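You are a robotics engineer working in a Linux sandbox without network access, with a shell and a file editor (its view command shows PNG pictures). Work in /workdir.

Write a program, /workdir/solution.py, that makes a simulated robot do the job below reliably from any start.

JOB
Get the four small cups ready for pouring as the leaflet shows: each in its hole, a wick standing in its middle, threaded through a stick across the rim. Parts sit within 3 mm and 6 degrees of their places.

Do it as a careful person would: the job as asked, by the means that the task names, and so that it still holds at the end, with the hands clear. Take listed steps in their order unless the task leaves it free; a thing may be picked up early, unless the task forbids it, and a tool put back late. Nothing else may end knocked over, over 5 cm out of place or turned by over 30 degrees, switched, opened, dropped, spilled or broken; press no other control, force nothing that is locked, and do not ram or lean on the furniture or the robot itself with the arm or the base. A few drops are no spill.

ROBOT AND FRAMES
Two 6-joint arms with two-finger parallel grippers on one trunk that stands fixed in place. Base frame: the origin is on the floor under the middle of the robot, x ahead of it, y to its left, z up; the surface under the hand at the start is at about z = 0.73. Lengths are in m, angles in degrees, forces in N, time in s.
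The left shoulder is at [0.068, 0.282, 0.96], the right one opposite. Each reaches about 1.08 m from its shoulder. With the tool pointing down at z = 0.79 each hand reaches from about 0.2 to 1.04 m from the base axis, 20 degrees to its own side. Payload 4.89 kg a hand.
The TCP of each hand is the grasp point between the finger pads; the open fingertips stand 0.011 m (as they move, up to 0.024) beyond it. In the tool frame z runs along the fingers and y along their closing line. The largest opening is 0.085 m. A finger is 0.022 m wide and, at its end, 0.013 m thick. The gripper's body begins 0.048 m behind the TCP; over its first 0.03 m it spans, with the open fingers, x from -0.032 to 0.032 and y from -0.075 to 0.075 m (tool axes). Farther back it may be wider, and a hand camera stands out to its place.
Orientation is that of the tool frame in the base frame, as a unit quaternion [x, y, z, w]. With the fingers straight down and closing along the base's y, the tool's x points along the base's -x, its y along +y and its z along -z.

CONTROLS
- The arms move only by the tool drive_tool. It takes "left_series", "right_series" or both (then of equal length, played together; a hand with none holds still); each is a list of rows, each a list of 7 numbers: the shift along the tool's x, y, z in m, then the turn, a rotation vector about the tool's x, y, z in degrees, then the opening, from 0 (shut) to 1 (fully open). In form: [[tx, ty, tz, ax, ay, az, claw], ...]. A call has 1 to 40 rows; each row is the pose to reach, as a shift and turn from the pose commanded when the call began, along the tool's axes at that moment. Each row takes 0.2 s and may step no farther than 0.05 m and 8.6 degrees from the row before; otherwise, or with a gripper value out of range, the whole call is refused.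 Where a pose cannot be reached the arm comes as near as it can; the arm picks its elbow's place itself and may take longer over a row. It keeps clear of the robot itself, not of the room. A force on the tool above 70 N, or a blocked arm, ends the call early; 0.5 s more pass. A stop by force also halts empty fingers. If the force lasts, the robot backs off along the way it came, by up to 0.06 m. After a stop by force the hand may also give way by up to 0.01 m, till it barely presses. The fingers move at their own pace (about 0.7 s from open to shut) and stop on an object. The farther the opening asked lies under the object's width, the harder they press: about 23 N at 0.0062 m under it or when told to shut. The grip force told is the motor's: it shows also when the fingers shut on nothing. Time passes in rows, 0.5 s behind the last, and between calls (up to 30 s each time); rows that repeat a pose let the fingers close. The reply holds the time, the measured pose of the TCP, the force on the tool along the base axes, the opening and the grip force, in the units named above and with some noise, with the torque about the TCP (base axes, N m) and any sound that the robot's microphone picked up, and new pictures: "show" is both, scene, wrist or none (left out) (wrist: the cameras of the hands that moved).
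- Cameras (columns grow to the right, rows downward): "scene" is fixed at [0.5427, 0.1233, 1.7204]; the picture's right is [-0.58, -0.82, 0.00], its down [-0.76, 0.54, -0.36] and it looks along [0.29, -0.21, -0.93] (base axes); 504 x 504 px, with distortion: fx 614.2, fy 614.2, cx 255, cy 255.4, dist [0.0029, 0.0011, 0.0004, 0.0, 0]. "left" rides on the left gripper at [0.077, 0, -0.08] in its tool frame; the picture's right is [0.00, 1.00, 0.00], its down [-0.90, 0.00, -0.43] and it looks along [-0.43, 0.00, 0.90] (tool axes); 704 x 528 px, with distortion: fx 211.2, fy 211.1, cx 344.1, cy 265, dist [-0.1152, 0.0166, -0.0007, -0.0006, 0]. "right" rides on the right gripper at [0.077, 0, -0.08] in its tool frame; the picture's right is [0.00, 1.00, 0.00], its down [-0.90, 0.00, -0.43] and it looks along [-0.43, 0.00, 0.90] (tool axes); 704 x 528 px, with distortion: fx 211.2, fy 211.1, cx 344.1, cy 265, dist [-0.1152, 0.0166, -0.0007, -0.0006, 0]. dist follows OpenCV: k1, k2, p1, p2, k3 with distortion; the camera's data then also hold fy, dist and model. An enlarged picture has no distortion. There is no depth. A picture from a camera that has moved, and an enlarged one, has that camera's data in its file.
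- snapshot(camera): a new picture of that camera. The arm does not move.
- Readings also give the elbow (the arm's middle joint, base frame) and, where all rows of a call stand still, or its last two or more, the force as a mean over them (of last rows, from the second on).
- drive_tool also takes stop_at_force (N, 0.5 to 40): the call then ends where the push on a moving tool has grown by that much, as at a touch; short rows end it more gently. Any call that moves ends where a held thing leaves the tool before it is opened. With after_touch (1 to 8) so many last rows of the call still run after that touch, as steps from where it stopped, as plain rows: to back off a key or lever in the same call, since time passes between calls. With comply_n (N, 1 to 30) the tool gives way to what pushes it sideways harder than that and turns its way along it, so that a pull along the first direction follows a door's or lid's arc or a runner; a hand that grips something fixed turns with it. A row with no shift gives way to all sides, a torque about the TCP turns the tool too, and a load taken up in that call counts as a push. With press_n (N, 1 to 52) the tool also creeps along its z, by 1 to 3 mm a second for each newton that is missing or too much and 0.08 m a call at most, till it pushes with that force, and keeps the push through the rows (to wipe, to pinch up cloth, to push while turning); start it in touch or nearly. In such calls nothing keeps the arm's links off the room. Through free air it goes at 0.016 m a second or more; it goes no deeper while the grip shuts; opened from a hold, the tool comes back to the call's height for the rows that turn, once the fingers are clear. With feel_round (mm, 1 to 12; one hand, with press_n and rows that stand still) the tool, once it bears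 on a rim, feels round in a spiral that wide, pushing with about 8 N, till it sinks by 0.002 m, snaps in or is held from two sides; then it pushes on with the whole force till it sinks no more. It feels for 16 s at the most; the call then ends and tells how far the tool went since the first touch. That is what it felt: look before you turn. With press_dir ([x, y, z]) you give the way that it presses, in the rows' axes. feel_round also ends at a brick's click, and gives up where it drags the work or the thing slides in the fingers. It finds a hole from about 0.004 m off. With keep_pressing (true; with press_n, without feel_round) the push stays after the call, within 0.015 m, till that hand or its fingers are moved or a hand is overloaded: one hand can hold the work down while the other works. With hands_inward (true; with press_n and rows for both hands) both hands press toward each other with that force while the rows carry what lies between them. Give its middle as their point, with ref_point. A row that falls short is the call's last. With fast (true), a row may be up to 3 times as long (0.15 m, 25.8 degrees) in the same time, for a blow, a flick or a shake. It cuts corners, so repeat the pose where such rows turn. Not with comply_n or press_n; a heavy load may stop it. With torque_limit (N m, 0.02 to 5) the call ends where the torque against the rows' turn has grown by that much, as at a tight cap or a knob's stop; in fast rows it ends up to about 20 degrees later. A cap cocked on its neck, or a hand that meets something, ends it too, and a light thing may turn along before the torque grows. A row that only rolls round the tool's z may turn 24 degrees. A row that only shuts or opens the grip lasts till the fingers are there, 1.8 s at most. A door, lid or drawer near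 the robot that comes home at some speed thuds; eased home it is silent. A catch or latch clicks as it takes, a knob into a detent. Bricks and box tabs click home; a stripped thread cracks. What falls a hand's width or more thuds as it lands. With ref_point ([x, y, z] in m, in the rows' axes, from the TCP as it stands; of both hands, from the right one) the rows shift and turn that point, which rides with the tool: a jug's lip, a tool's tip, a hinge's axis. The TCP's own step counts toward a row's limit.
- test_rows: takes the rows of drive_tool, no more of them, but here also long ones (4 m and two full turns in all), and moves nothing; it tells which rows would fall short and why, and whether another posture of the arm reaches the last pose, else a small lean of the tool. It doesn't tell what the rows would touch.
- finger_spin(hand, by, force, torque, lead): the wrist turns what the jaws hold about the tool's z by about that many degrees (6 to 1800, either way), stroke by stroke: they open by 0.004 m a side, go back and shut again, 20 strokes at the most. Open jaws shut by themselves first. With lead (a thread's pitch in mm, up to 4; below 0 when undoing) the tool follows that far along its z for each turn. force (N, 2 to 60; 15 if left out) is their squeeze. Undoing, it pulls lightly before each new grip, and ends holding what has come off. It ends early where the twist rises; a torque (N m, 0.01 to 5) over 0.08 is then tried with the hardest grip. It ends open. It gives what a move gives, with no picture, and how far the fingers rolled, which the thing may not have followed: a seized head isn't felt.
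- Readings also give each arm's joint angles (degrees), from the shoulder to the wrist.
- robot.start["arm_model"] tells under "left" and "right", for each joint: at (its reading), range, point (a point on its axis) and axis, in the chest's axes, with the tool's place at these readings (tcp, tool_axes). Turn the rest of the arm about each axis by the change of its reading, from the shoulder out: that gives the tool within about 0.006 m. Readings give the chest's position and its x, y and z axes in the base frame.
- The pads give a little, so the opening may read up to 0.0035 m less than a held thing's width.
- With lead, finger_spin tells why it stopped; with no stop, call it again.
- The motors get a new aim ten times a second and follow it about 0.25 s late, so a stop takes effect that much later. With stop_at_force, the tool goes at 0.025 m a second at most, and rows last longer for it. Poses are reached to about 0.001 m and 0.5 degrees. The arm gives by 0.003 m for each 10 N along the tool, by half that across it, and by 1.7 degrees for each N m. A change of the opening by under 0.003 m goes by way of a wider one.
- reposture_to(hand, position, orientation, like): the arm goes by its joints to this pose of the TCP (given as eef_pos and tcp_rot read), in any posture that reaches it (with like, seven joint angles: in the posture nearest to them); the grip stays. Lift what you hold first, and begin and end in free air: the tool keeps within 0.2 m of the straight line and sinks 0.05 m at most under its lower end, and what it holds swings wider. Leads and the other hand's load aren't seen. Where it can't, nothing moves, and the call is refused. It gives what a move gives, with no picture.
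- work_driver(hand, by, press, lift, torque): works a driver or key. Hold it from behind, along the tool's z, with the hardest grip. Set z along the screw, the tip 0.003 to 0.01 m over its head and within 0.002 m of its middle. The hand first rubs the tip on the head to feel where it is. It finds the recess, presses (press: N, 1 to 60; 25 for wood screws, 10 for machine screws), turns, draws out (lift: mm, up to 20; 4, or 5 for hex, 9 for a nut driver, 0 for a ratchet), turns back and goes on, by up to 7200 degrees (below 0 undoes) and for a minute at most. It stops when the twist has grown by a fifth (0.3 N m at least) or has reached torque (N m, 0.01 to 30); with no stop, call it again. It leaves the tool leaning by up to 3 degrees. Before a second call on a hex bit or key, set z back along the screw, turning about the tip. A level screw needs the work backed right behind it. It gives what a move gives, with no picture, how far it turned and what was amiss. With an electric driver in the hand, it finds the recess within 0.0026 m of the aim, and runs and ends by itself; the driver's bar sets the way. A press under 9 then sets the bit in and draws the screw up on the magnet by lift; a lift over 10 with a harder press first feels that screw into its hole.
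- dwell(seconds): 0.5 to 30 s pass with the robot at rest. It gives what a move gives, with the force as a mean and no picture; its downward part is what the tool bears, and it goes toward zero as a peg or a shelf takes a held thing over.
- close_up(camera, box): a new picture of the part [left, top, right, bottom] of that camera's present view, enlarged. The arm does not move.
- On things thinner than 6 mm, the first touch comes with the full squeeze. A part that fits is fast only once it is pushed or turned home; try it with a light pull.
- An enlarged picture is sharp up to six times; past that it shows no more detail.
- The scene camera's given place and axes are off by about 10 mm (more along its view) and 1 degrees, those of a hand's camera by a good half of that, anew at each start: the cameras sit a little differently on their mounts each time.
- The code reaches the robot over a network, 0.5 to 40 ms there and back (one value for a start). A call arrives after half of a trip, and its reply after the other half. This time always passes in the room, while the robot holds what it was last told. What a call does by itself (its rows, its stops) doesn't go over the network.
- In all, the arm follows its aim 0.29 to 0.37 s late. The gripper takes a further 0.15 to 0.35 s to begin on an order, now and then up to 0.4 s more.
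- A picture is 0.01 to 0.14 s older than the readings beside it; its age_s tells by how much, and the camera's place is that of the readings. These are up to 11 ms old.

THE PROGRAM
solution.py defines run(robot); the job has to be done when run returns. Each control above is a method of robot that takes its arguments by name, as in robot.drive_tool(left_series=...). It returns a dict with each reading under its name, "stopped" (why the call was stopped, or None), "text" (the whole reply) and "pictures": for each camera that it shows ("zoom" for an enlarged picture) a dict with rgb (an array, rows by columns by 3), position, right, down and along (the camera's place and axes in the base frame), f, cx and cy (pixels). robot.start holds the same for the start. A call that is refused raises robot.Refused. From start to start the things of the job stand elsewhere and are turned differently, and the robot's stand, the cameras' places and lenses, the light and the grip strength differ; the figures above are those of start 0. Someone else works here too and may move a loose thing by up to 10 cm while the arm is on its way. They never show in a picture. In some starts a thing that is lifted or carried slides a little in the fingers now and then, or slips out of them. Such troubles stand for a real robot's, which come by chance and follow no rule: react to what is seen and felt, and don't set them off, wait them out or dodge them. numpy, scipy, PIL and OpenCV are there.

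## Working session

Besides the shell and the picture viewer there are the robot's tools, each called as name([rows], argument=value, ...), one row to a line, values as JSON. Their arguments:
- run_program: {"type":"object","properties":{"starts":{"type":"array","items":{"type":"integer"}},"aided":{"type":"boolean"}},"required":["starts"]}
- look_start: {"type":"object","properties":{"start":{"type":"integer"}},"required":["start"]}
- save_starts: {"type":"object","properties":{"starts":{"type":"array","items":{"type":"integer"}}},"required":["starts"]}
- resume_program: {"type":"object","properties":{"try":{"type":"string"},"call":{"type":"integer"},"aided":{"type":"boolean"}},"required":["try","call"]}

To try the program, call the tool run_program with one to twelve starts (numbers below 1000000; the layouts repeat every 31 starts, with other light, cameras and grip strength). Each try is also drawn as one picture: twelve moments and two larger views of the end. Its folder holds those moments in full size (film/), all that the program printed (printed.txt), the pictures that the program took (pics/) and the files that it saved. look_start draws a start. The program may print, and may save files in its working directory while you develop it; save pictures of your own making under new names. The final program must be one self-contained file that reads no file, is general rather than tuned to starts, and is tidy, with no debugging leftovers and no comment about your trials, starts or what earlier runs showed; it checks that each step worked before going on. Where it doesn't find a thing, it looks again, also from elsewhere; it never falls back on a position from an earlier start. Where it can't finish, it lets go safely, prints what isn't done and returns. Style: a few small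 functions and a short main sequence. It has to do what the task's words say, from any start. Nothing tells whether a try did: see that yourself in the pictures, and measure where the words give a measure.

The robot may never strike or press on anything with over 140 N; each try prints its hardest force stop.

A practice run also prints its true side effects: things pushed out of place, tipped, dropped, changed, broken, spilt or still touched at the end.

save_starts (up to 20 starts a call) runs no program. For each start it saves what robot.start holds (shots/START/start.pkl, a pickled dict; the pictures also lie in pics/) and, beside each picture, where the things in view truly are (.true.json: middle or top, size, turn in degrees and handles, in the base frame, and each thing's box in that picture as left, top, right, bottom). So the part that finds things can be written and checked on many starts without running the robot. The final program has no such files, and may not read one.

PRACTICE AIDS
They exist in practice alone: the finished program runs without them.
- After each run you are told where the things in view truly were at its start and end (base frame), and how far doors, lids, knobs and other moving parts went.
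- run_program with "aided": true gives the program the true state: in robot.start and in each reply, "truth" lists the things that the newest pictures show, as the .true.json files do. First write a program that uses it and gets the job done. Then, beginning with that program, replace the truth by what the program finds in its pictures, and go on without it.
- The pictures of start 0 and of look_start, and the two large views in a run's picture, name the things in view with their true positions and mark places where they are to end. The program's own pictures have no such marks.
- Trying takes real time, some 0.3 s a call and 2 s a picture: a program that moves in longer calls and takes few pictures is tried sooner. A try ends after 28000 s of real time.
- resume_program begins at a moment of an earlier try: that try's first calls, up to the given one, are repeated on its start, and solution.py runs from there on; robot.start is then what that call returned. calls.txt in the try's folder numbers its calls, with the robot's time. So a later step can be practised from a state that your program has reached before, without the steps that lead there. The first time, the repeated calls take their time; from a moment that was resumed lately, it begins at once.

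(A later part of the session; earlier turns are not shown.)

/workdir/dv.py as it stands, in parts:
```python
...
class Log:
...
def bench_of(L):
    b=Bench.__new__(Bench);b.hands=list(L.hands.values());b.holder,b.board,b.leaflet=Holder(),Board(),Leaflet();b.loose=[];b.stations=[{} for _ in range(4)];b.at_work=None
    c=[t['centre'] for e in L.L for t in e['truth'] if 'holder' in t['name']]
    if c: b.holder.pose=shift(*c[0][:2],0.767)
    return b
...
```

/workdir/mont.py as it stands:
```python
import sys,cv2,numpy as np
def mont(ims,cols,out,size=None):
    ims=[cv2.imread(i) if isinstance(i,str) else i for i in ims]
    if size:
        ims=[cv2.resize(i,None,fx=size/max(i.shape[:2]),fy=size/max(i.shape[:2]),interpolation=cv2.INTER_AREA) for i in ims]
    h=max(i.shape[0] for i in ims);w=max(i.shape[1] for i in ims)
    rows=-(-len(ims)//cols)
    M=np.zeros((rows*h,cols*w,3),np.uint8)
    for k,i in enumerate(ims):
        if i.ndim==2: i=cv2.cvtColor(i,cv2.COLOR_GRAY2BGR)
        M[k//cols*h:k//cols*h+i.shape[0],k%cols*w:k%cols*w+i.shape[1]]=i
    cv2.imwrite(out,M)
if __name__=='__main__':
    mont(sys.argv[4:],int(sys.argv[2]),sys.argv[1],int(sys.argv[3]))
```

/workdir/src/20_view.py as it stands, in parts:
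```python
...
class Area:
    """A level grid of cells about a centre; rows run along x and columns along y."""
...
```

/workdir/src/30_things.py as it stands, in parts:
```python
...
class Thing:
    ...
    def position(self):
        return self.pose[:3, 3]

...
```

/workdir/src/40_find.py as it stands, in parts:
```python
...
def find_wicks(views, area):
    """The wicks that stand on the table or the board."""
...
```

run_program(starts=[22,6], aided=true)

```text
start 22: the program ran to its end; ended at 131 s after 65 calls; force stops 0; side effects: none; picture: runs/012_start22/film.png
truly, at the start (base frame, m): small paper cup middle [0.845, -0.046, 0.77], turned 0.0 degrees; long wick middle [0.72, 0.245, 0.784], turned 0.0 degrees; drilled craft stick middle [0.672, -0.24, 0.739], turned 162.0 degrees; small paper cup middle [0.845, 0.12, 0.77], turned 40.0 degrees; long wick middle [0.763, 0.197, 0.784], turned 0.0 degrees; drilled craft stick middle [0.913, -0.34, 0.737], turned -22.0 degrees; small paper cup middle [0.845, -0.129, 0.77], turned 80.0 degrees; long wick middle [0.806, 0.245, 0.784], turned 0.0 degrees; drilled craft stick middle [0.789, -0.351, 0.737], turned 78.0 degrees; small paper cup middle [0.845, 0.037, 0.77], turned 120.0 degrees; long wick middle [0.849, 0.197, 0.784], turned 0.0 degrees; drilled craft stick middle [0.927, -0.177, 0.732], turned -95.0 degrees; polka dot cup holder middle [0.737, -0.005, 0.753], turned -90.0 degrees
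truly, at the end (base frame, m): small paper cup middle [0.841, -0.045, 0.77], turned -4.0 degrees; long wick middle [0.72, 0.245, 0.784], turned 0.0 degrees; drilled craft stick middle [0.672, -0.24, 0.739], turned 162.0 degrees; small paper cup middle [0.845, 0.12, 0.77], turned 40.0 degrees; long wick middle [0.763, 0.197, 0.784], turned 0.0 degrees; drilled craft stick middle [0.913, -0.34, 0.737], turned -22.0 degrees; small paper cup middle [0.845, -0.13, 0.77], turned 80.0 degrees; long wick middle [0.806, 0.245, 0.784], turned 0.0 degrees; drilled craft stick middle [0.789, -0.351, 0.737], turned 78.0 degrees; small paper cup middle [0.845, 0.036, 0.77], turned 120.0 degrees; long wick middle [0.849, 0.197, 0.784], turned 0.0 degrees; drilled craft stick middle [0.927, -0.177, 0.732], turned -95.0 degrees; cup board middle [0.785, -0.02, 0.74], turned -90.0 degrees; polka dot cup holder middle [0.737, -0.005, 0.753], turned -90.0 degrees; cup leaflet middle [1.07, 0.003, 0.863], turned -86.0 degrees
ulder); short by 0.037 m and 1.0 degrees)
    view 13 rel [  8.8   7.4 107.6] [0.059, 0.058, 0.062] tilt 0 w54.4 f0.00
      text: left hand out of reach, approached as far as the arm can: row 11 (row 11: joint 3 at its end (1 is at the shoulder); short by 0.01 m and 1.0 degrees)
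    view 14 rel [-23.5 112.8 131.7] [0.059, 0.058, 0.062] tilt 0 w54.4 f0.00
      text: left hand out of reach, approached as far as the arm can: row 9 (row 9: joint 3 at its end (1 is at the shoulder); short by 0.005 m and 0.0 degrees)
Traceback (most recent call last):
  File "solution.py", line 1552, in run
    _run(Spy(robot))
    ~~~~^^^^^^^^^^^^
  File "solution.py", line 1590, in _run
    hand.feel_towards(shift(z=-0.002) @ tool)
    ~~~~~~~~~~~~~~~~~^^^^^^^^^^^^^^^^^^^^^^^^
  File "solution.py", line 249, in feel_towards
    return self.follow([goal], step, stop_at_force=2.0)
           ~~~~~~~~~~~^^^^^^^^^^^^^^^^^^^^^^^^^^^^^^^^^
  File "solution.py", line 241, in follow
    return any(self.drive(rows + rows[-1:] * 2, width, **options) for rows in parts)
  File "solution.py", line 241, in <genexpr>
    return any(self.drive(rows + rows[-1:] * 2, width, **options) for rows in parts)
               ~~~~~~~~~~^^^^^^^^^^^^^^^^^^^^^^^^^^^^^^^^^^^^^^^^
  File "solution.py", line 230, in drive
    raise Setback(f"a move of the {self.side} hand was refused: {refusal}") from None
<run_path>.Setback: a move of the left hand was refused: row 1 steps farther than a row can; nothing moved
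Traceback (most recent call last):
  File "solution.py", line 1552, in run
    _run(Spy(robot))
    ~~~~^^^^^^^^^^^^
  File "solution.py", line 1590, in _run
    hand.feel_towards(shift(z=-0.002) @ tool)
    ~~~~~~~~~~~~~~~~~^^^^^^^^^^^^^^^^^^^^^^^^
  File "solution.py", line 249, in feel_towards
    return self.follow([goal], step, stop_at_force=2.0)
           ~~~~~~~~~~~^^^^^^^^^^^^^^^^^^^^^^^^^^^^^^^^^
  File "solution.py", line 241, in follow
    return any(self.drive(rows + rows[-1:] * 2, width, **options) for rows in parts)
  File "solution.py", line 241, in <genexpr>
    return any(self.drive(rows + rows[-1:] * 2, width, **options) for rows in parts)
               ~~~~~~~~~~^^^^^^^^^^^^^^^^^^^^^^^^^^^^^^^^^^^^^^^^
  File "solution.py", line 230, in drive
    raise Setback(f"a move of the {self.side} hand was refused: {refusal}") from None
<run_path>.Setback: a move of the left hand was refused: row 1 steps farther than a row can; nothing moved

real 220 cpu 3 clock 131 calls 64 pictures 15

start 6: the program ran to its end; ended at 32 s after 25 calls; force stops 0; side effects: none; picture: runs/012_start6/film.png
truly, at the start (base frame, m): small paper cup middle [0.845, -0.146, 0.77], turned 0.0 degrees; long wick middle [0.72, 0.145, 0.784], turned 0.0 degrees; drilled craft stick middle [0.713, -0.36, 0.752], turned -90.0 degrees; small paper cup middle [0.845, 0.02, 0.77], turned 40.0 degrees; long wick middle [0.763, 0.097, 0.784], turned 0.0 degrees; drilled craft stick middle [0.95, -0.36, 0.732], turned -130.0 degrees; small paper cup middle [0.888, -0.242, 0.77], turned -17.0 degrees; long wick middle [0.806, 0.145, 0.784], turned 0.0 degrees; drilled craft stick middle [0.685, -0.347, 0.74], turned 81.0 degrees; small paper cup middle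 [0.886, -0.069, 0.77], turned 10.0 degrees; long wick middle [0.849, 0.097, 0.784], turned 0.0 degrees; drilled craft stick middle [0.859, -0.438, 0.739], turned 66.0 degrees; polka dot cup holder middle [0.737, -0.105, 0.753], turned -90.0 degrees; cup board middle [0.785, -0.12, 0.74], turned -90.0 degrees
truly, at the end (base frame, m): small paper cup middle [0.845, -0.146, 0.77], turned 0.0 degrees; long wick middle [0.72, 0.145, 0.784], turned 0.0 degrees; drilled craft stick middle [0.713, -0.36, 0.752], turned -90.0 degrees; small paper cup middle [0.845, 0.02, 0.77], turned 40.0 degrees; long wick middle [0.763, 0.097, 0.784], turned 0.0 degrees; drilled craft stick middle [0.95, -0.36, 0.732], turned -130.0 degrees; small paper cup middle [0.888, -0.242, 0.77], turned -17.0 degrees; long wick middle [0.806, 0.145, 0.784], turned 0.0 degrees; drilled craft stick middle [0.685, -0.347, 0.74], turned 81.0 degrees; small paper cup middle [0.886, -0.069, 0.77], turned 10.0 degrees; long wick middle [0.849, 0.097, 0.784], turned 0.0 degrees; drilled craft stick middle [0.859, -0.438, 0.739], turned 66.0 degrees; polka dot cup holder middle [0.737, -0.105, 0.753], turned -90.0 degrees; cup board middle [0.785, -0.12, 0.74], turned -90.0 degrees; cup leaflet middle [1.066, -0.084, 0.863], turned -92.0 degrees
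e shoulder); short by 0.04 m and 3.0 degrees)
    view 4 rel [-49.3  61.2 108.1] [0.059, 0.058, 0.062] tilt 0 w56.7 f0.00
      text: left hand out of reach, approached as far as the arm can: row 10 (row 10: joint 3 at its end (1 is at the shoulder); short by 0.022 m and 3.0 degrees)
    view 5 rel [-57.1  95.9 133.1] [0.059, 0.058, 0.062] tilt 0 w56.7 f0.10
      text: left hand out of reach, approached as far as the arm can: row 5 (row 5: joint 3 at its end (1 is at the shoulder); short by 0.005 m and 0.0 degrees)
Traceback (most recent call last):
  File "solution.py", line 1552, in run
    _run(Spy(robot))
    ~~~~^^^^^^^^^^^^
  File "solution.py", line 1590, in _run
    hand.feel_towards(shift(z=-0.002) @ tool)
    ~~~~~~~~~~~~~~~~~^^^^^^^^^^^^^^^^^^^^^^^^
  File "solution.py", line 249, in feel_towards
    return self.follow([goal], step, stop_at_force=2.0)
           ~~~~~~~~~~~^^^^^^^^^^^^^^^^^^^^^^^^^^^^^^^^^
  File "solution.py", line 241, in follow
    return any(self.drive(rows + rows[-1:] * 2, width, **options) for rows in parts)
  File "solution.py", line 241, in <genexpr>
    return any(self.drive(rows + rows[-1:] * 2, width, **options) for rows in parts)
               ~~~~~~~~~~^^^^^^^^^^^^^^^^^^^^^^^^^^^^^^^^^^^^^^^^
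  File "solution.py", line 230, in drive
    raise Setback(f"a move of the {self.side} hand was refused: {refusal}") from None
<run_path>.Setback: a move of the left hand was refused: row 1 steps farther than a row can; nothing moved
Traceback (most recent call last):
  File "solution.py", line 1552, in run
    _run(Spy(robot))
    ~~~~^^^^^^^^^^^^
  File "solution.py", line 1590, in _run
    hand.feel_towards(shift(z=-0.002) @ tool)
    ~~~~~~~~~~~~~~~~~^^^^^^^^^^^^^^^^^^^^^^^^
  File "solution.py", line 249, in feel_towards
    return self.follow([goal], step, stop_at_force=2.0)
           ~~~~~~~~~~~^^^^^^^^^^^^^^^^^^^^^^^^^^^^^^^^^
  File "solution.py", line 241, in follow
    return any(self.drive(rows + rows[-1:] * 2, width, **options) for rows in parts)
  File "solution.py", line 241, in <genexpr>
    return any(self.drive(rows + rows[-1:] * 2, width, **options) for rows in parts)
               ~~~~~~~~~~^^^^^^^^^^^^^^^^^^^^^^^^^^^^^^^^^^^^^^^^
  File "solution.py", line 230, in drive
    raise Setback(f"a move of the {self.side} hand was refused: {refusal}") from None
<run_path>.Setback: a move of the left hand was refused: row 1 steps farther than a row can; nothing moved

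real 49 cpu 2 clock 32 calls 24 pictures 6
```

```bash
cd /workdir && grep -v "^  File\|^    return\|~~~\|^Trace" runs/012_start22/printed.txt | cut -c1-150 | head -50
```

```text
0 0.0 0.057 jump w57.7 f0.10
      text: left hand out of reach, approached as far as the arm can: row 1 (row 1: joint 3 at its end (1 is at the shoulder); short by 0.008 m and 0.
    view 1 rel [ 0.3 -0.2 31.2] [0.059, 0.058, 0.062] tilt 1 w57.7 f0.60
    view 2 rel [-0.1 -0.3 30.9] [0.059, 0.058, 0.062] tilt 1 w57.7 f0.90
    view 3 rel [-0.9 -0.9 80.3] [0.059, 0.058, 0.062] tilt 0 w73.6 f0.10
0 0.0 0.056 jump w56.6 f0.90
    view 4 rel [ 1.3 -0.8 30.7] [0.059, 0.058, 0.062] tilt 1 w56.6 f0.50
      text: left hand out of reach, approached as far as the arm can: row 16 (row 16: joint 3 at its end (1 is at the shoulder); short by 0.013 m and 
    view 5 rel [ 0.1 -0.8 31.1] [0.059, 0.058, 0.062] tilt 1 w56.6 f0.50
    view 6 rel [ 1.9  0.1 80.8] [0.059, 0.058, 0.062] tilt 0 w72.9 f0.00
1 40.0 0.055 jump w55.2 f1.00
    view 7 rel [-0.4 -0.1 30.8] [0.059, 0.058, 0.062] tilt 0 w55.2 f1.00
    view 8 rel [ 0.4 -0.3 30.8] [0.059, 0.058, 0.062] tilt 0 w55.2 f1.30
    view 9 rel [-0.  -0.4 81. ] [0.059, 0.058, 0.062] tilt 0 w73.3 f0.10
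      step 64.6 w65.2 f0.10
      step 61.4 w61.1 f0.00
      step 58.2 w58.1 f0.10
      stop: stopped in row 3 (left hand): the held thing left the tool; the commanded pose is now the  [844.7 120.3 799.6] [-0.2, -0.2, 0.5]
      step 55.0 w55.7 f2.40
1 40.0 0.055 slow w55.7 f1.10
    view 10 rel [-0.3 -0.3 29.1] [0.059, 0.058, 0.062] tilt 0 w55.7 f0.70
    view 11 rel [-0.6  0.5 29.7] [0.059, 0.058, 0.062] tilt 0 w55.7 f1.00
    view 12 rel [ 0.1  0.  81.8] [0.059, 0.058, 0.062] tilt 0 w73.6 f0.10
      text: left hand out of reach, approached as far as the arm can: row 6 (row 6: joint 3 at its end (1 is at the shoulder); short by 0.01 m and 0.0
      text: left hand out of reach, approached as far as the arm can: row 4 (row 4: joint 3 at its end (1 is at the shoulder); short by 0.005 m and 0.
2 80.0 0.054 jump w54.4 f0.00
      text: left hand out of reach, approached as far as the arm can: row 1 (row 1: joint 3 at its end (1 is at the shoulder); short by 0.037 m and 1.
    view 13 rel [  8.8   7.4 107.6] [0.059, 0.058, 0.062] tilt 0 w54.4 f0.00
      text: left hand out of reach, approached as far as the arm can: row 11 (row 11: joint 3 at its end (1 is at the shoulder); short by 0.01 m and 1
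    view 14 rel [-23.5 112.8 131.7] [0.059, 0.058, 0.062] tilt 0 w54.4 f0.00
      text: left hand out of reach, approached as far as the arm can: row 9 (row 9: joint 3 at its end (1 is at the shoulder); short by 0.005 m and 0.
    _run(Spy(robot))
    hand.feel_towards(shift(z=-0.002) @ tool)
    raise Setback(f"a move of the {self.side} hand was refused: {refusal}") from None
<run_path>.Setback: a move of the left hand was refused: row 1 steps farther than a row can; nothing moved
    _run(Spy(robot))
    hand.feel_towards(shift(z=-0.002) @ tool)
    raise Setback(f"a move of the {self.side} hand was refused: {refusal}") from None
<run_path>.Setback: a move of the left hand was refused: row 1 steps farther than a row can; nothing moved

real 220 cpu 3 clock 131 calls 64 pictures 15
```

```bash
cd /workdir && python3 dv.py 012_start22 4 480 1 3 4 6 7 9 10 12
```

```text
(no output)
```

View /workdir/v/a.png

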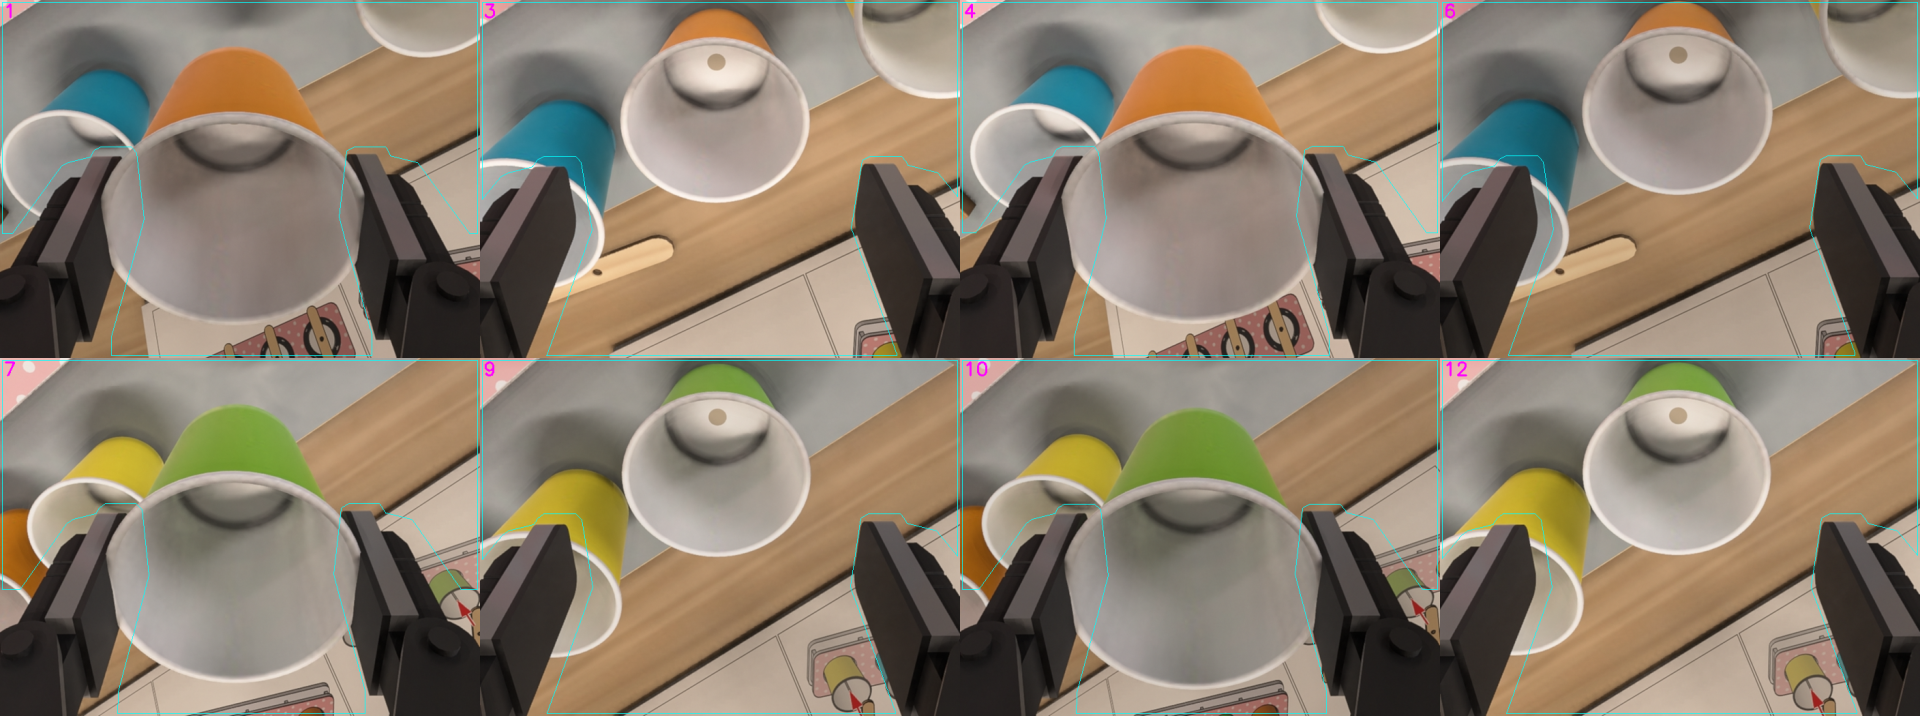

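```bash
cd /workdir && nproc && grep -n -B1 "=> .* False" runs/011_start0/printed.txt runs/011_start19/printed.txt runs/011_start17/printed.txt runs/011_start22/printed.txt | grep -v "^--" | sed 's/runs.011_//; s/.printed.txt//' | cut -c1-150 | head -80
```

```text
2
start0-51-    see  blue cup [40, 41] True 0.66 (784.1 -47.2 747.9 y30.0 t1.6) err [-1.3 -0.7  0.8] true y95.0 t0
start0:52:  => blue cup 2 False [-2.1 -0.3] new
start0-125-    see  wick [95, 96] True 0.71 (787.1 -129.4 750.4 y-30.1 t0.2) err [-0.1 -0.3 -1.6] true y-12.0 t0
start0:126:  => wick 3 False [-0.   0.1] new
start0-163-    see  wick [114, 115] True 0.75 (786.6 36.1 750.6 y-30.3 t0.1) err [-0.4  0.  -1.4] true y-12.0 t0
start0:164:  => wick 1 False [-0.4 -0.5] new
start0-218-    see  stick [144, 145] True 0.77 (786.6 36.2 811.0 y0.4 t3.4) err [-0.4  0.2  0. ] true y0.0 t0
start0:219:  => stick 1 False [ 0.7 -0.1] new
start0-247-    see  stick [160, 161] True 0.76 (787.9 -46.2 810.6 y0.3 t3.7) err [-0.1 -0.2 -0.4] true y-180.0 t0
start0:248:  => stick 2 False [1.9 0.3] new
start0-282-    see  stick [182, 183] True 0.78 (786.6 -131.1 810.0 y-0.3 t3.7) err [-0.4 -0.1 -1. ] true y0.0 t0
start0:283:  => stick 3 False [ 0.9 -1.7] new
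start0-296-    see  stick [189, 190] True 0.76 (787.4 -130.4 809.9 y-0.1 t4.7) err [ 0.4 -0.4 -1.1] true y0.0 t0
start0:297:  => stick 3 False [ 1.5 -1. ] new
start0-321-    see  stick [208, 209] True 0.76 (787.9 -46.0 810.3 y-0.3 t1.7) err [-0.1 -0.  -0.7] true y180.0 t0
start0:322:  => stick 2 False [1.8 0.3] old
start0-350-    see  stick [228, 229] True 0.79 (787.9 -46.0 810.2 y-0.0 t3.2) err [-0.1 -0.  -0.8] true y180.0 t0
start0:351:  => stick 2 False [2.1 0.3] new
start0-355-    see  wick [230, 231] True 0.50 (786.6 -131.1 752.4 y14.9 t0.4) err [-0.4  0.2  0.4] true y-11.0 t0
start0:356:  => wick 3 False [-0.2 -1.6] old
start0-405-    see  wick [271, 272] True 0.45 (786.8 -46.7 748.6 y-30.1 t0.4) err [-0.5  0.2 -3.4] true y-11.0 t0
start0:406:  => wick 2 False [-0.2 -0.3] old
start0-431-    see  wick [291, 292] True 0.44 (786.8 -47.4 748.3 y-30.1 t0.5) err [-0.4 -0.  -3.7] true y-11.0 t0
start0:432:  => wick 2 False [-0.4 -0.8] new
start19-117-    see  wick [93, 94] True 0.69 (735.0 -179.5 750.6 y-45.0 t0.1) err [-0.   0.6 -1.4] true y-27.0 t0
start19:118:  => wick 3 False [-2.1 -0.4] new
start19-183-    see  stick [128, 129] True 0.76 (737.7 69.0 810.5 y-0.2 t2.4) err [ 0.7  0.  -0.5] true y0.0 t0
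start19:184:  => stick 0 False [ 1.5 -0.4] new
start19-257-    see  stick [176, 177] True 0.75 (738.3 -97.2 811.3 y-0.8 t4.9) err [ 0.3 -0.2  0.3] true y179.0 t0
start19:258:  => stick 2 False [ 2.2 -0.8] new
start19-277-    see  stick [193, 194] True 0.75 (737.4 -13.0 810.7 y-0.0 t2.8) err [ 0.4  0.  -0.3] true y180.0 t0
start19:278:  => stick 1 False [1.1 0.6] old
start19-282-    see  wick [195, 196] True 0.46 (763.1 -111.4 762.1 y-30.2 t21.5) err [ 11.4 -10.9   7. ] true y-14.0 t0
start19:283:  => wick 2 False [14.9 -9.5] old
start22-117-    see  orange cup [99, 100] True 0.59 (742.0 121.2 744.1 y44.6 t5.5) err [ 3.   2.4 -3. ] true y20.0 t0
start22:118:  => orange cup 0 False [2.  1.4] new
start22-131-    see  orange cup [107, 108] True 0.55 (733.4 123.2 747.6 y-29.8 t4.4) err [-1.6  1.   0.5] true y34.0 t0
start22:132:  => orange cup 0 False [-1.6  2.1] new
start22-145-    see  orange cup [115, 116] True 0.52 (728.7 122.2 748.7 y-30.0 t7.7) err [-3.2  1.4  1.4] true y48.0 t0
start22:146:  => orange cup 0 False [-4.2  1.5] new
```

```bash
cd /workdir && sed -n '1,4p;119,127p;212,220p;241,249p;315,323p' runs/011_start0/printed.txt | cut -c1-150; python3 dv.py 011_start0 4 480 95 96 144 145 160 161 271 272
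```

```text
  holder 0.57 (785.0 3.4 767.0 y-0.0 t0.0)
  cal left (787.1 -5.0 767.0 y-0.0 t0.0) 0.64 [-1.5 -0.7 -6.8] [-0.4  0.1  0.3]
  cal right (786.9 -4.7 766.7 y-0.0 t0.0) 0.66 [4.3 4.6 2.7] [-0.3  0.4  0.5]
  level Board 0.60 (835.0 -20.1 738.7 y-0.0 t0.0)
    see held wick [94] True 0.72 (788.5 -129.9 817.1 y-30.1 t0.5) err [ 0.8 -1.1 -0.9] true y-13.0 t1 in-hand change [-0.2 -0.1  0.3] [ 0.2  0.6 -0.1]
    see  yellow cup [94] True 0.66 (787.4 -130.0 746.0 y-44.9 t0.3) err [ 0.3 -0.1 -1. ] true y107.0 t0
    release at [ 0.4 -0.  -1.1] touch call 275
    see  holder [95, 96] True 0.80 (787.1 -4.9 766.7 y-0.0 t0.0) err [ 0.1  0.1 -0.3] true y-90.0 t0
    see  yellow cup [95, 96] True 0.60 (787.2 -132.0 746.1 y-45.0 t2.1) err [ 0.3 -0.9 -0.9] true y107.0 t0
  => yellow cup 3 True [ 0.3 -1.4] old
    see  wick [95, 96] True 0.71 (787.1 -129.4 750.4 y-30.1 t0.2) err [-0.1 -0.3 -1.6] true y-12.0 t0
  => wick 3 False [-0.   0.1] new
  plan 0s c0.9 right wick -> 3 grip [ 0.  0. 90.] open 18 yaw/lean 15 0 -> 15 0 call 281
    release at [0.2 0.1 0.6] no touch call 448
    see  holder [144, 145] True 0.79 (786.8 -5.2 766.7 y-0.0 t0.0) err [-0.2 -0.2 -0.3] true y-90.0 t0
    see  green cup [144, 145] True 0.65 (783.8 35.7 748.1 y-30.0 t1.7) err [-1.4 -0.1  1.1] true y42.0 t0
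  => green cup 1 True [-2.2 -0.4] old
    see  wick [144, 145] True 0.80 (785.3 35.8 752.0 y-30.0 t0.3) err [-0.8  0.   0. ] true y-12.0 t0
  => wick 1 True [-1.6 -0.3] old
    see  stick [144, 145] True 0.77 (786.6 36.2 811.0 y0.4 t3.4) err [-0.4  0.2  0. ] true y0.0 t0
  => stick 1 False [ 0.7 -0.1] new
  plan 0s c0.9 left stick -> 1 grip [-0.   0.  19.9] open 28 yaw/lean 0 3 -> -0 0 call 454
    release at [ 0.4 -0.2  0.6] no touch call 514
    see  holder [160, 161] True 0.79 (787.0 -5.0 766.7 y-0.0 t0.0) err [ 0.   0.  -0.3] true y-90.0 t0
    see  blue cup [160, 161] True 0.65 (784.0 -46.6 747.9 y-29.9 t1.6) err [-1.2 -0.2  0.9] true y106.0 t0
  => blue cup 2 True [-2.1  0.3] old
    see  wick [160, 161] True 0.83 (786.4 -46.8 751.8 y-30.1 t0.5) err [-0.7 -0.4 -0.2] true y-12.0 t0
  => wick 2 True [-0.6  0. ] old
    see  stick [160, 161] True 0.76 (787.9 -46.2 810.6 y0.3 t3.7) err [-0.1 -0.2 -0.4] true y-180.0 t0
  => stick 2 False [1.9 0.3] new
  plan 0s c1.0 left stick -> 2 grip [-0.   0.  19.9] open 28 yaw/lean 0 4 -> -0 0 call 520
  => stick 1 True [-1.7 -1.2] old
    see  holder [208, 209] True 0.75 (787.1 -4.8 766.7 y0.0 t0.0) err [ 0.1  0.2 -0.3] true y-90.0 t0
    see  blue cup [208, 209] True 0.71 (785.5 -46.4 747.1 y-29.9 t0.6) err [-0.2  0.4  0.1] true y107.0 t0
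  => blue cup 2 True [-1.3 -0.3] old
    see  wick [208, 209] True 0.70 (786.6 -47.3 750.4 y-30.1 t0.5) err [-0.4  0.  -1.6] true y-11.0 t0
  => wick 2 True [-0.5 -0.7] old
    see  stick [208, 209] True 0.76 (787.9 -46.0 810.3 y-0.3 t1.7) err [-0.1 -0.  -0.7] true y180.0 t0
  => stick 2 False [1.8 0.3] old
    see  holder [210, 211] True 0.77 (787.2 -5.0 766.7 y-0.0 t0.0) err [ 0.2 -0.  -0.3] true y-90.0 t0
```

View /workdir/v/a.png

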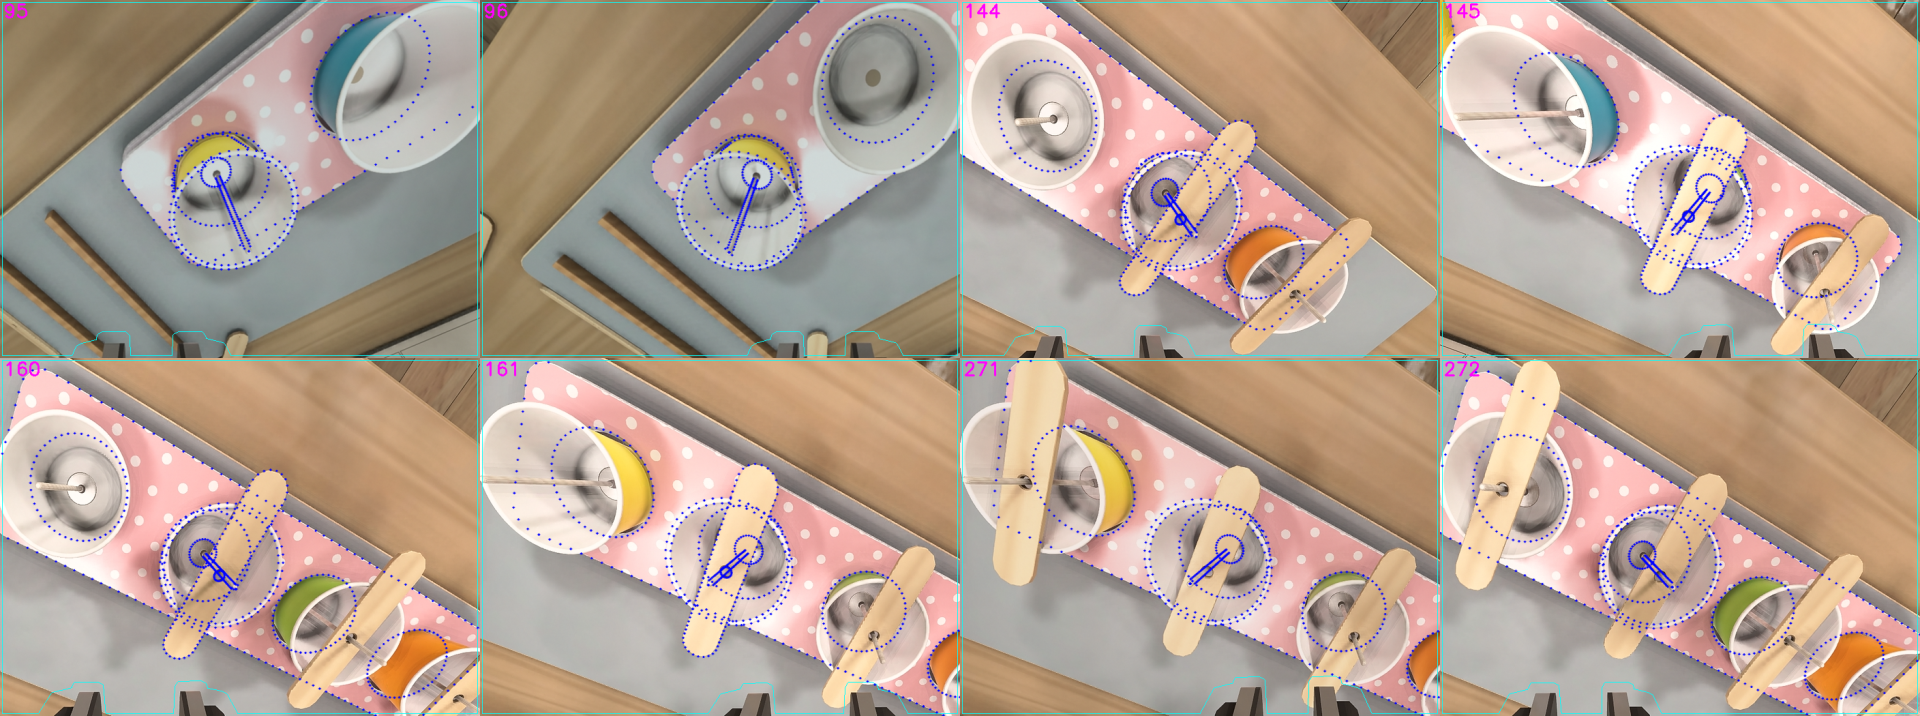

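```bash
cd /workdir && ls runs | tr '\n' ' '; grep -h "stock" runs/011*/printed.txt runs/009*/printed.txt | tr '\n' ';'; cat > t13.py <<'E'
from dv import *
import re
def sweep_sets(run):
    L=Log(run);out=[]
    for l in open(f'runs/{run}/printed.txt'):
        m=re.match(r'  stock .* views (\d+)',l)
        if m: k=int(m[1]);out.append((k,L[k:k+12]))
    return L,out
if __name__=='__main__':
  _d=distinct
  for run in sys.argv[1:]:
    L,S=sweep_sets(run);b=bench_of(L)
    for k,V in S[:4]:
        T=[t for v in V for t in v.e['truth'] if 'wick' in t['name']]
        area = Area(np.r_[b.holder.position[:2] + [0.06, 0], 0.73], (0.29, 0.58), 0.001)
        C=[]
        def distinct(kind,c,least): C.extend(c);return _d(kind,c,least)
        t0=time.time();find_wicks(V,area)
        s=''
        for sh,P in C:
            if P is None: continue
            d=min(np.linalg.norm(P[:2,3]-t['centre'][:2]) for t in T)
            s+=' %s%.2f'%('*' if d<0.004 else '',sh)+('(%d,%d)'%tuple(P[:2,3]*1000) if d>=0.004 and sh>0.4 else '')
        n=len({(round(t['centre'][0],2),round(t['centre'][1],2)) for t in T if t['centre'][2]<0.79})
        print(run,k,n,s,'%.0fs'%(time.time()-t0),flush=True)
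E
(python3 t13.py 011_start0 011_start22 009_start6 > o1.txt &  python3 t13.py 011_start17 011_start19 009_start22 > o2.txt; wait); cat o1.txt o2.txt
```

```text
002_start1 004_start18 005_start22 006_start22 007_start0 007_start10 007_start17 007_start6 008_start17 008_start6 009_start22 009_start6 010_start22 010_start6 011_start0 011_start17 011_start19 011_start22 012_start22 012_start6   stock 34s views 9 call 46;  stock 45s views 44 call 164;  stock 43s views 60 call 197;  stock 26s views 192 call 658;  stock 24s views 212 call 699;  stock 27s views 235 call 749;  stock 27s views 255 call 790;  stock 23s views 275 call 831;  stock 34s views 9 call 46;  stock 40s views 39 call 135;  stock 34s views 55 call 168;  stock 38s views 79 call 236;  stock 34s views 95 call 269;  stock 29s views 140 call 402;  stock 34s views 160 call 443;  stock 34s views 9 call 46;  stock 34s views 45 call 163;  stock 38s views 63 call 200;  stock 33s views 140 call 450;  stock 40s views 179 call 561;  stock 25s views 199 call 602;  stock 37s views 9 call 46;  stock 24s views 21 call 71;  stock 43s views 58 call 187;  stock 37s views 76 call 224;  stock 39s views 121 call 364;  stock 32s views 139 call 401;  stock 40s views 159 call 446;  stock 39s views 177 call 483;  stock 47s views 4 err [ -94.6   -4.6 -129.9] true y-86.0 t0;  stock 26s views 58 err [ -94.7   -4.6 -129.9] true y-86.0 t0;  stock 34s views 76 err [ -94.7   -5.1 -129.9] true y-86.0 t0;  stock 45s views 88 err [ -94.7   -4.9 -129.9] true y-86.0 t0;  stock 53s views 100 err [ -94.7   -5.  -129.9] true y-86.0 t0;  stock 36s views 118 err [ -94.6   -4.5 -129.9] true y-86.0 t0;  stock 33s views 130 err [ -94.8   -4.5 -129.9] true y-86.0 t0;  stock 43s views 142 err [ -94.7   -4.8 -129.9] true y-86.0 t0;  stock 35s views 154 err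 [ -94.7   -4.8 -129.9] true y-86.0 t0;  stock 44s views 166 err [ -94.6   -5.3 -129.9] true y-86.0 t0;  stock 43s views 178 err [ -94.7   -5.2 -129.9] true y-86.0 t0;  stock 28s views 190 err [ -94.6   -5.3 -129.9] true y-86.0 t0;  stock 30s views 202 err [ -94.7   -4.8 -129.9] true y-86.0 t0;  stock 45s views 5 err [ -94.3    4.  -129.8] true y-92.0 t0;011_start0 9 4  6s
011_start0 44 4  6s
011_start0 60 4  6s
011_start0 192 0  6s
011_start22 9 4  6s
011_start22 21 4  5s
011_start22 58 4  6s
011_start22 76 4  6s
009_start6 5 4  7s
011_start17 9 4  6s
011_start17 39 4  7s
011_start17 55 4  6s
011_start17 79 4  6s
011_start19 9 4  5s
011_start19 45 4  5s
011_start19 63 4  6s
011_start19 140 0  6s
009_start22 4 4  6s
009_start22 58 2  5s
009_start22 76 1  5s
009_start22 88 1  6s
```

```bash
cd /workdir && sed -i 's/^        t0=time.time();find_wicks/        import dv;dv.distinct=distinct;t0=time.time();find_wicks/' t13.py && (python3 t13.py 011_start0 011_start22 009_start6 > o1.txt &  python3 t13.py 011_start17 011_start19 > o2.txt; wait); cat o1.txt o2.txt
```

```text
011_start0 9 4  *0.73 0.28 *0.69 0.25 *0.67 0.28 *0.68 0.34 0.23 0.26 0.20 0.31 7s
011_start0 44 4  0.23 0.26 *0.70 0.25 *0.70 *0.70 0.31 0.24 *0.68 0.23 0.35 0.36 7s
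011_start0 60 4  *0.64 *0.68 *0.59 *0.61 0.42(580,-575) 0.19 0.19 0.20 0.10 0.26 0.34 0.08 7s
011_start0 192 0  0.26 0.27 *0.39 0.32 0.24 *0.41 0.32 0.24 0.25 *0.40 0.25 *0.41 6s
011_start22 9 4  *0.63 0.25 0.26 *0.56 0.23 *0.59 0.24 0.28 0.22 0.28 0.26 0.31 6s
011_start22 21 4  *0.64 *0.58 *0.65 *0.63 0.28 0.14 0.14 0.35 0.38 0.09 0.21 0.26 5s
011_start22 58 4  *0.61 0.26 0.24 0.29 *0.56 0.25 0.27 0.29 0.29 *0.55 0.28 0.25 6s
011_start22 76 4  0.36 0.42(1087,60) *0.57 *0.56 *0.62 0.39 0.29 *0.62 0.14 0.15 0.42(547,-383) 0.08 5s
009_start6 5 4  0.30 0.40(722,-372) 0.39 0.30 *0.70 *0.73 *0.69 0.35 *0.68 0.33 0.39 0.40 5s
011_start17 9 4  *0.67 0.22 0.31 0.28 *0.58 0.25 0.24 0.30 0.25 *0.63 0.37 *0.60 6s
011_start17 39 4  *0.64 0.25 0.31 0.23 *0.60 0.30 0.28 0.27 0.25 0.37 *0.63 *0.61 8s
011_start17 55 4  *0.68 *0.59 *0.56 *0.63 0.42(1125,24) 0.10 0.41(1118,29) 0.41(1012,52) 0.42(577,-627) 0.16 0.42(1119,-119) 0.25 7s
011_start17 79 4  0.17 0.24 *0.64 0.24 0.33 0.26 0.32 0.28 0.24 *0.58 0.24 *0.63 7s
011_start19 9 4  0.28 0.35 0.24 0.23 *0.61 0.34 0.29 *0.59 *0.59 0.22 0.24 *0.58 6s
011_start19 45 4  0.30 0.30 0.35 *0.60 0.23 0.36 0.29 *0.60 *0.57 0.33 0.26 *0.59 6s
011_start19 63 4  *0.65 *0.51 *0.51 0.42(528,-622) 0.51(541,-430) 0.29 *0.57 0.43(981,-149) 0.13 0.39 0.39 0.14 6s
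011_start19 140 0  0.23 0.32 0.28 0.23 *0.46 *0.45 0.36 0.29 0.30 0.28 0.35 0.27 6s
```

```bash
cd /workdir && grep -n -B8 -A3 "\[139\]" runs/011_start17/printed.txt | cut -c1-170;  grep -n -B3 -A2 "\[139\]" runs/011_start19/printed.txt | cut -c1-170; python3 dv.py 011_start17 2 640 138 139; cp v/a.png v/b.png; python3 dv.py 011_start19 2 640 138 139; python3 -c "
import cv2,numpy as np
a,b=cv2.imread('v/b.png'),cv2.imread('v/a.png');cv2.imwrite('v/a.png',np.vstack([a,b]))"
```

```text
159-    release at [-0.  -0.2 -1. ] touch call 352
160-    see  holder [134, 135] True 0.72 (786.5 -54.8 767.9 y0.1 t0.0) err [-0.5  0.2  0.9] true y-90.0 t0
161-    see  yellow cup [134, 135] True 0.71 (786.2 -178.9 747.3 y-45.0 t0.2) err [0.3 0.1 0.3] true y-70.0 t0
162-  => yellow cup 3 True [-0.4  0.3] new
163-    see  wick [136, 137] True 0.75 (812.6 147.4 739.7 y-0.0 t0.2) err [-0.3  0.5  0.7] true y0.0 t0
164-  plan 0s c2.2 right wick -> 3 grip [ 0.  0. 90.] open 18 yaw/lean -105 20 -> 15 20 call 363
165-    see  wick [138] True 0.66 (812.7 146.7 739.9 y-0.0 t0.0) err [-0.3 -0.3  0.9] true y0.0 t0
166-    picked w2.4 f15.2 vs plan [-0.1 -0.2 -0. ]
167:    see held wick [139] False 0.06 (812.3 146.0 857.5 y-105.0 t0.0) err [0.3 0.  1.5] true y1.0 t0 in-hand change [ 0.3  0.2 -0.1] [0. 0. 0.] w2.4
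168-Looking again: the wick is not in the fingers as it was.
169-    release at [103.8 199.6  18.8] touch call 375
170-  stock 29s views 140 call 402
198-  => stick 0 True [-0.  -0.8] new
199-    see  stick [137, 138] True 0.94 (897.8 -303.1 738.9 y4.1 t9.3) err [-0.2 -0.1 -0.1] true y-176.0 t9
200-  plan 0s c1.5 right stick -> 1 grip [-0.   0.  22.4] open 28 yaw/lean 4 9 -> -0 0 call 420
201:    see  stick [139] False 0.35 (897.8 -303.1 739.6 y4.1 t9.3) err [-60.2  17.9   7.6] true y-177.0 t0
202-Looking again: the stick is not where it was.
203-  stock 33s views 140 call 450
```

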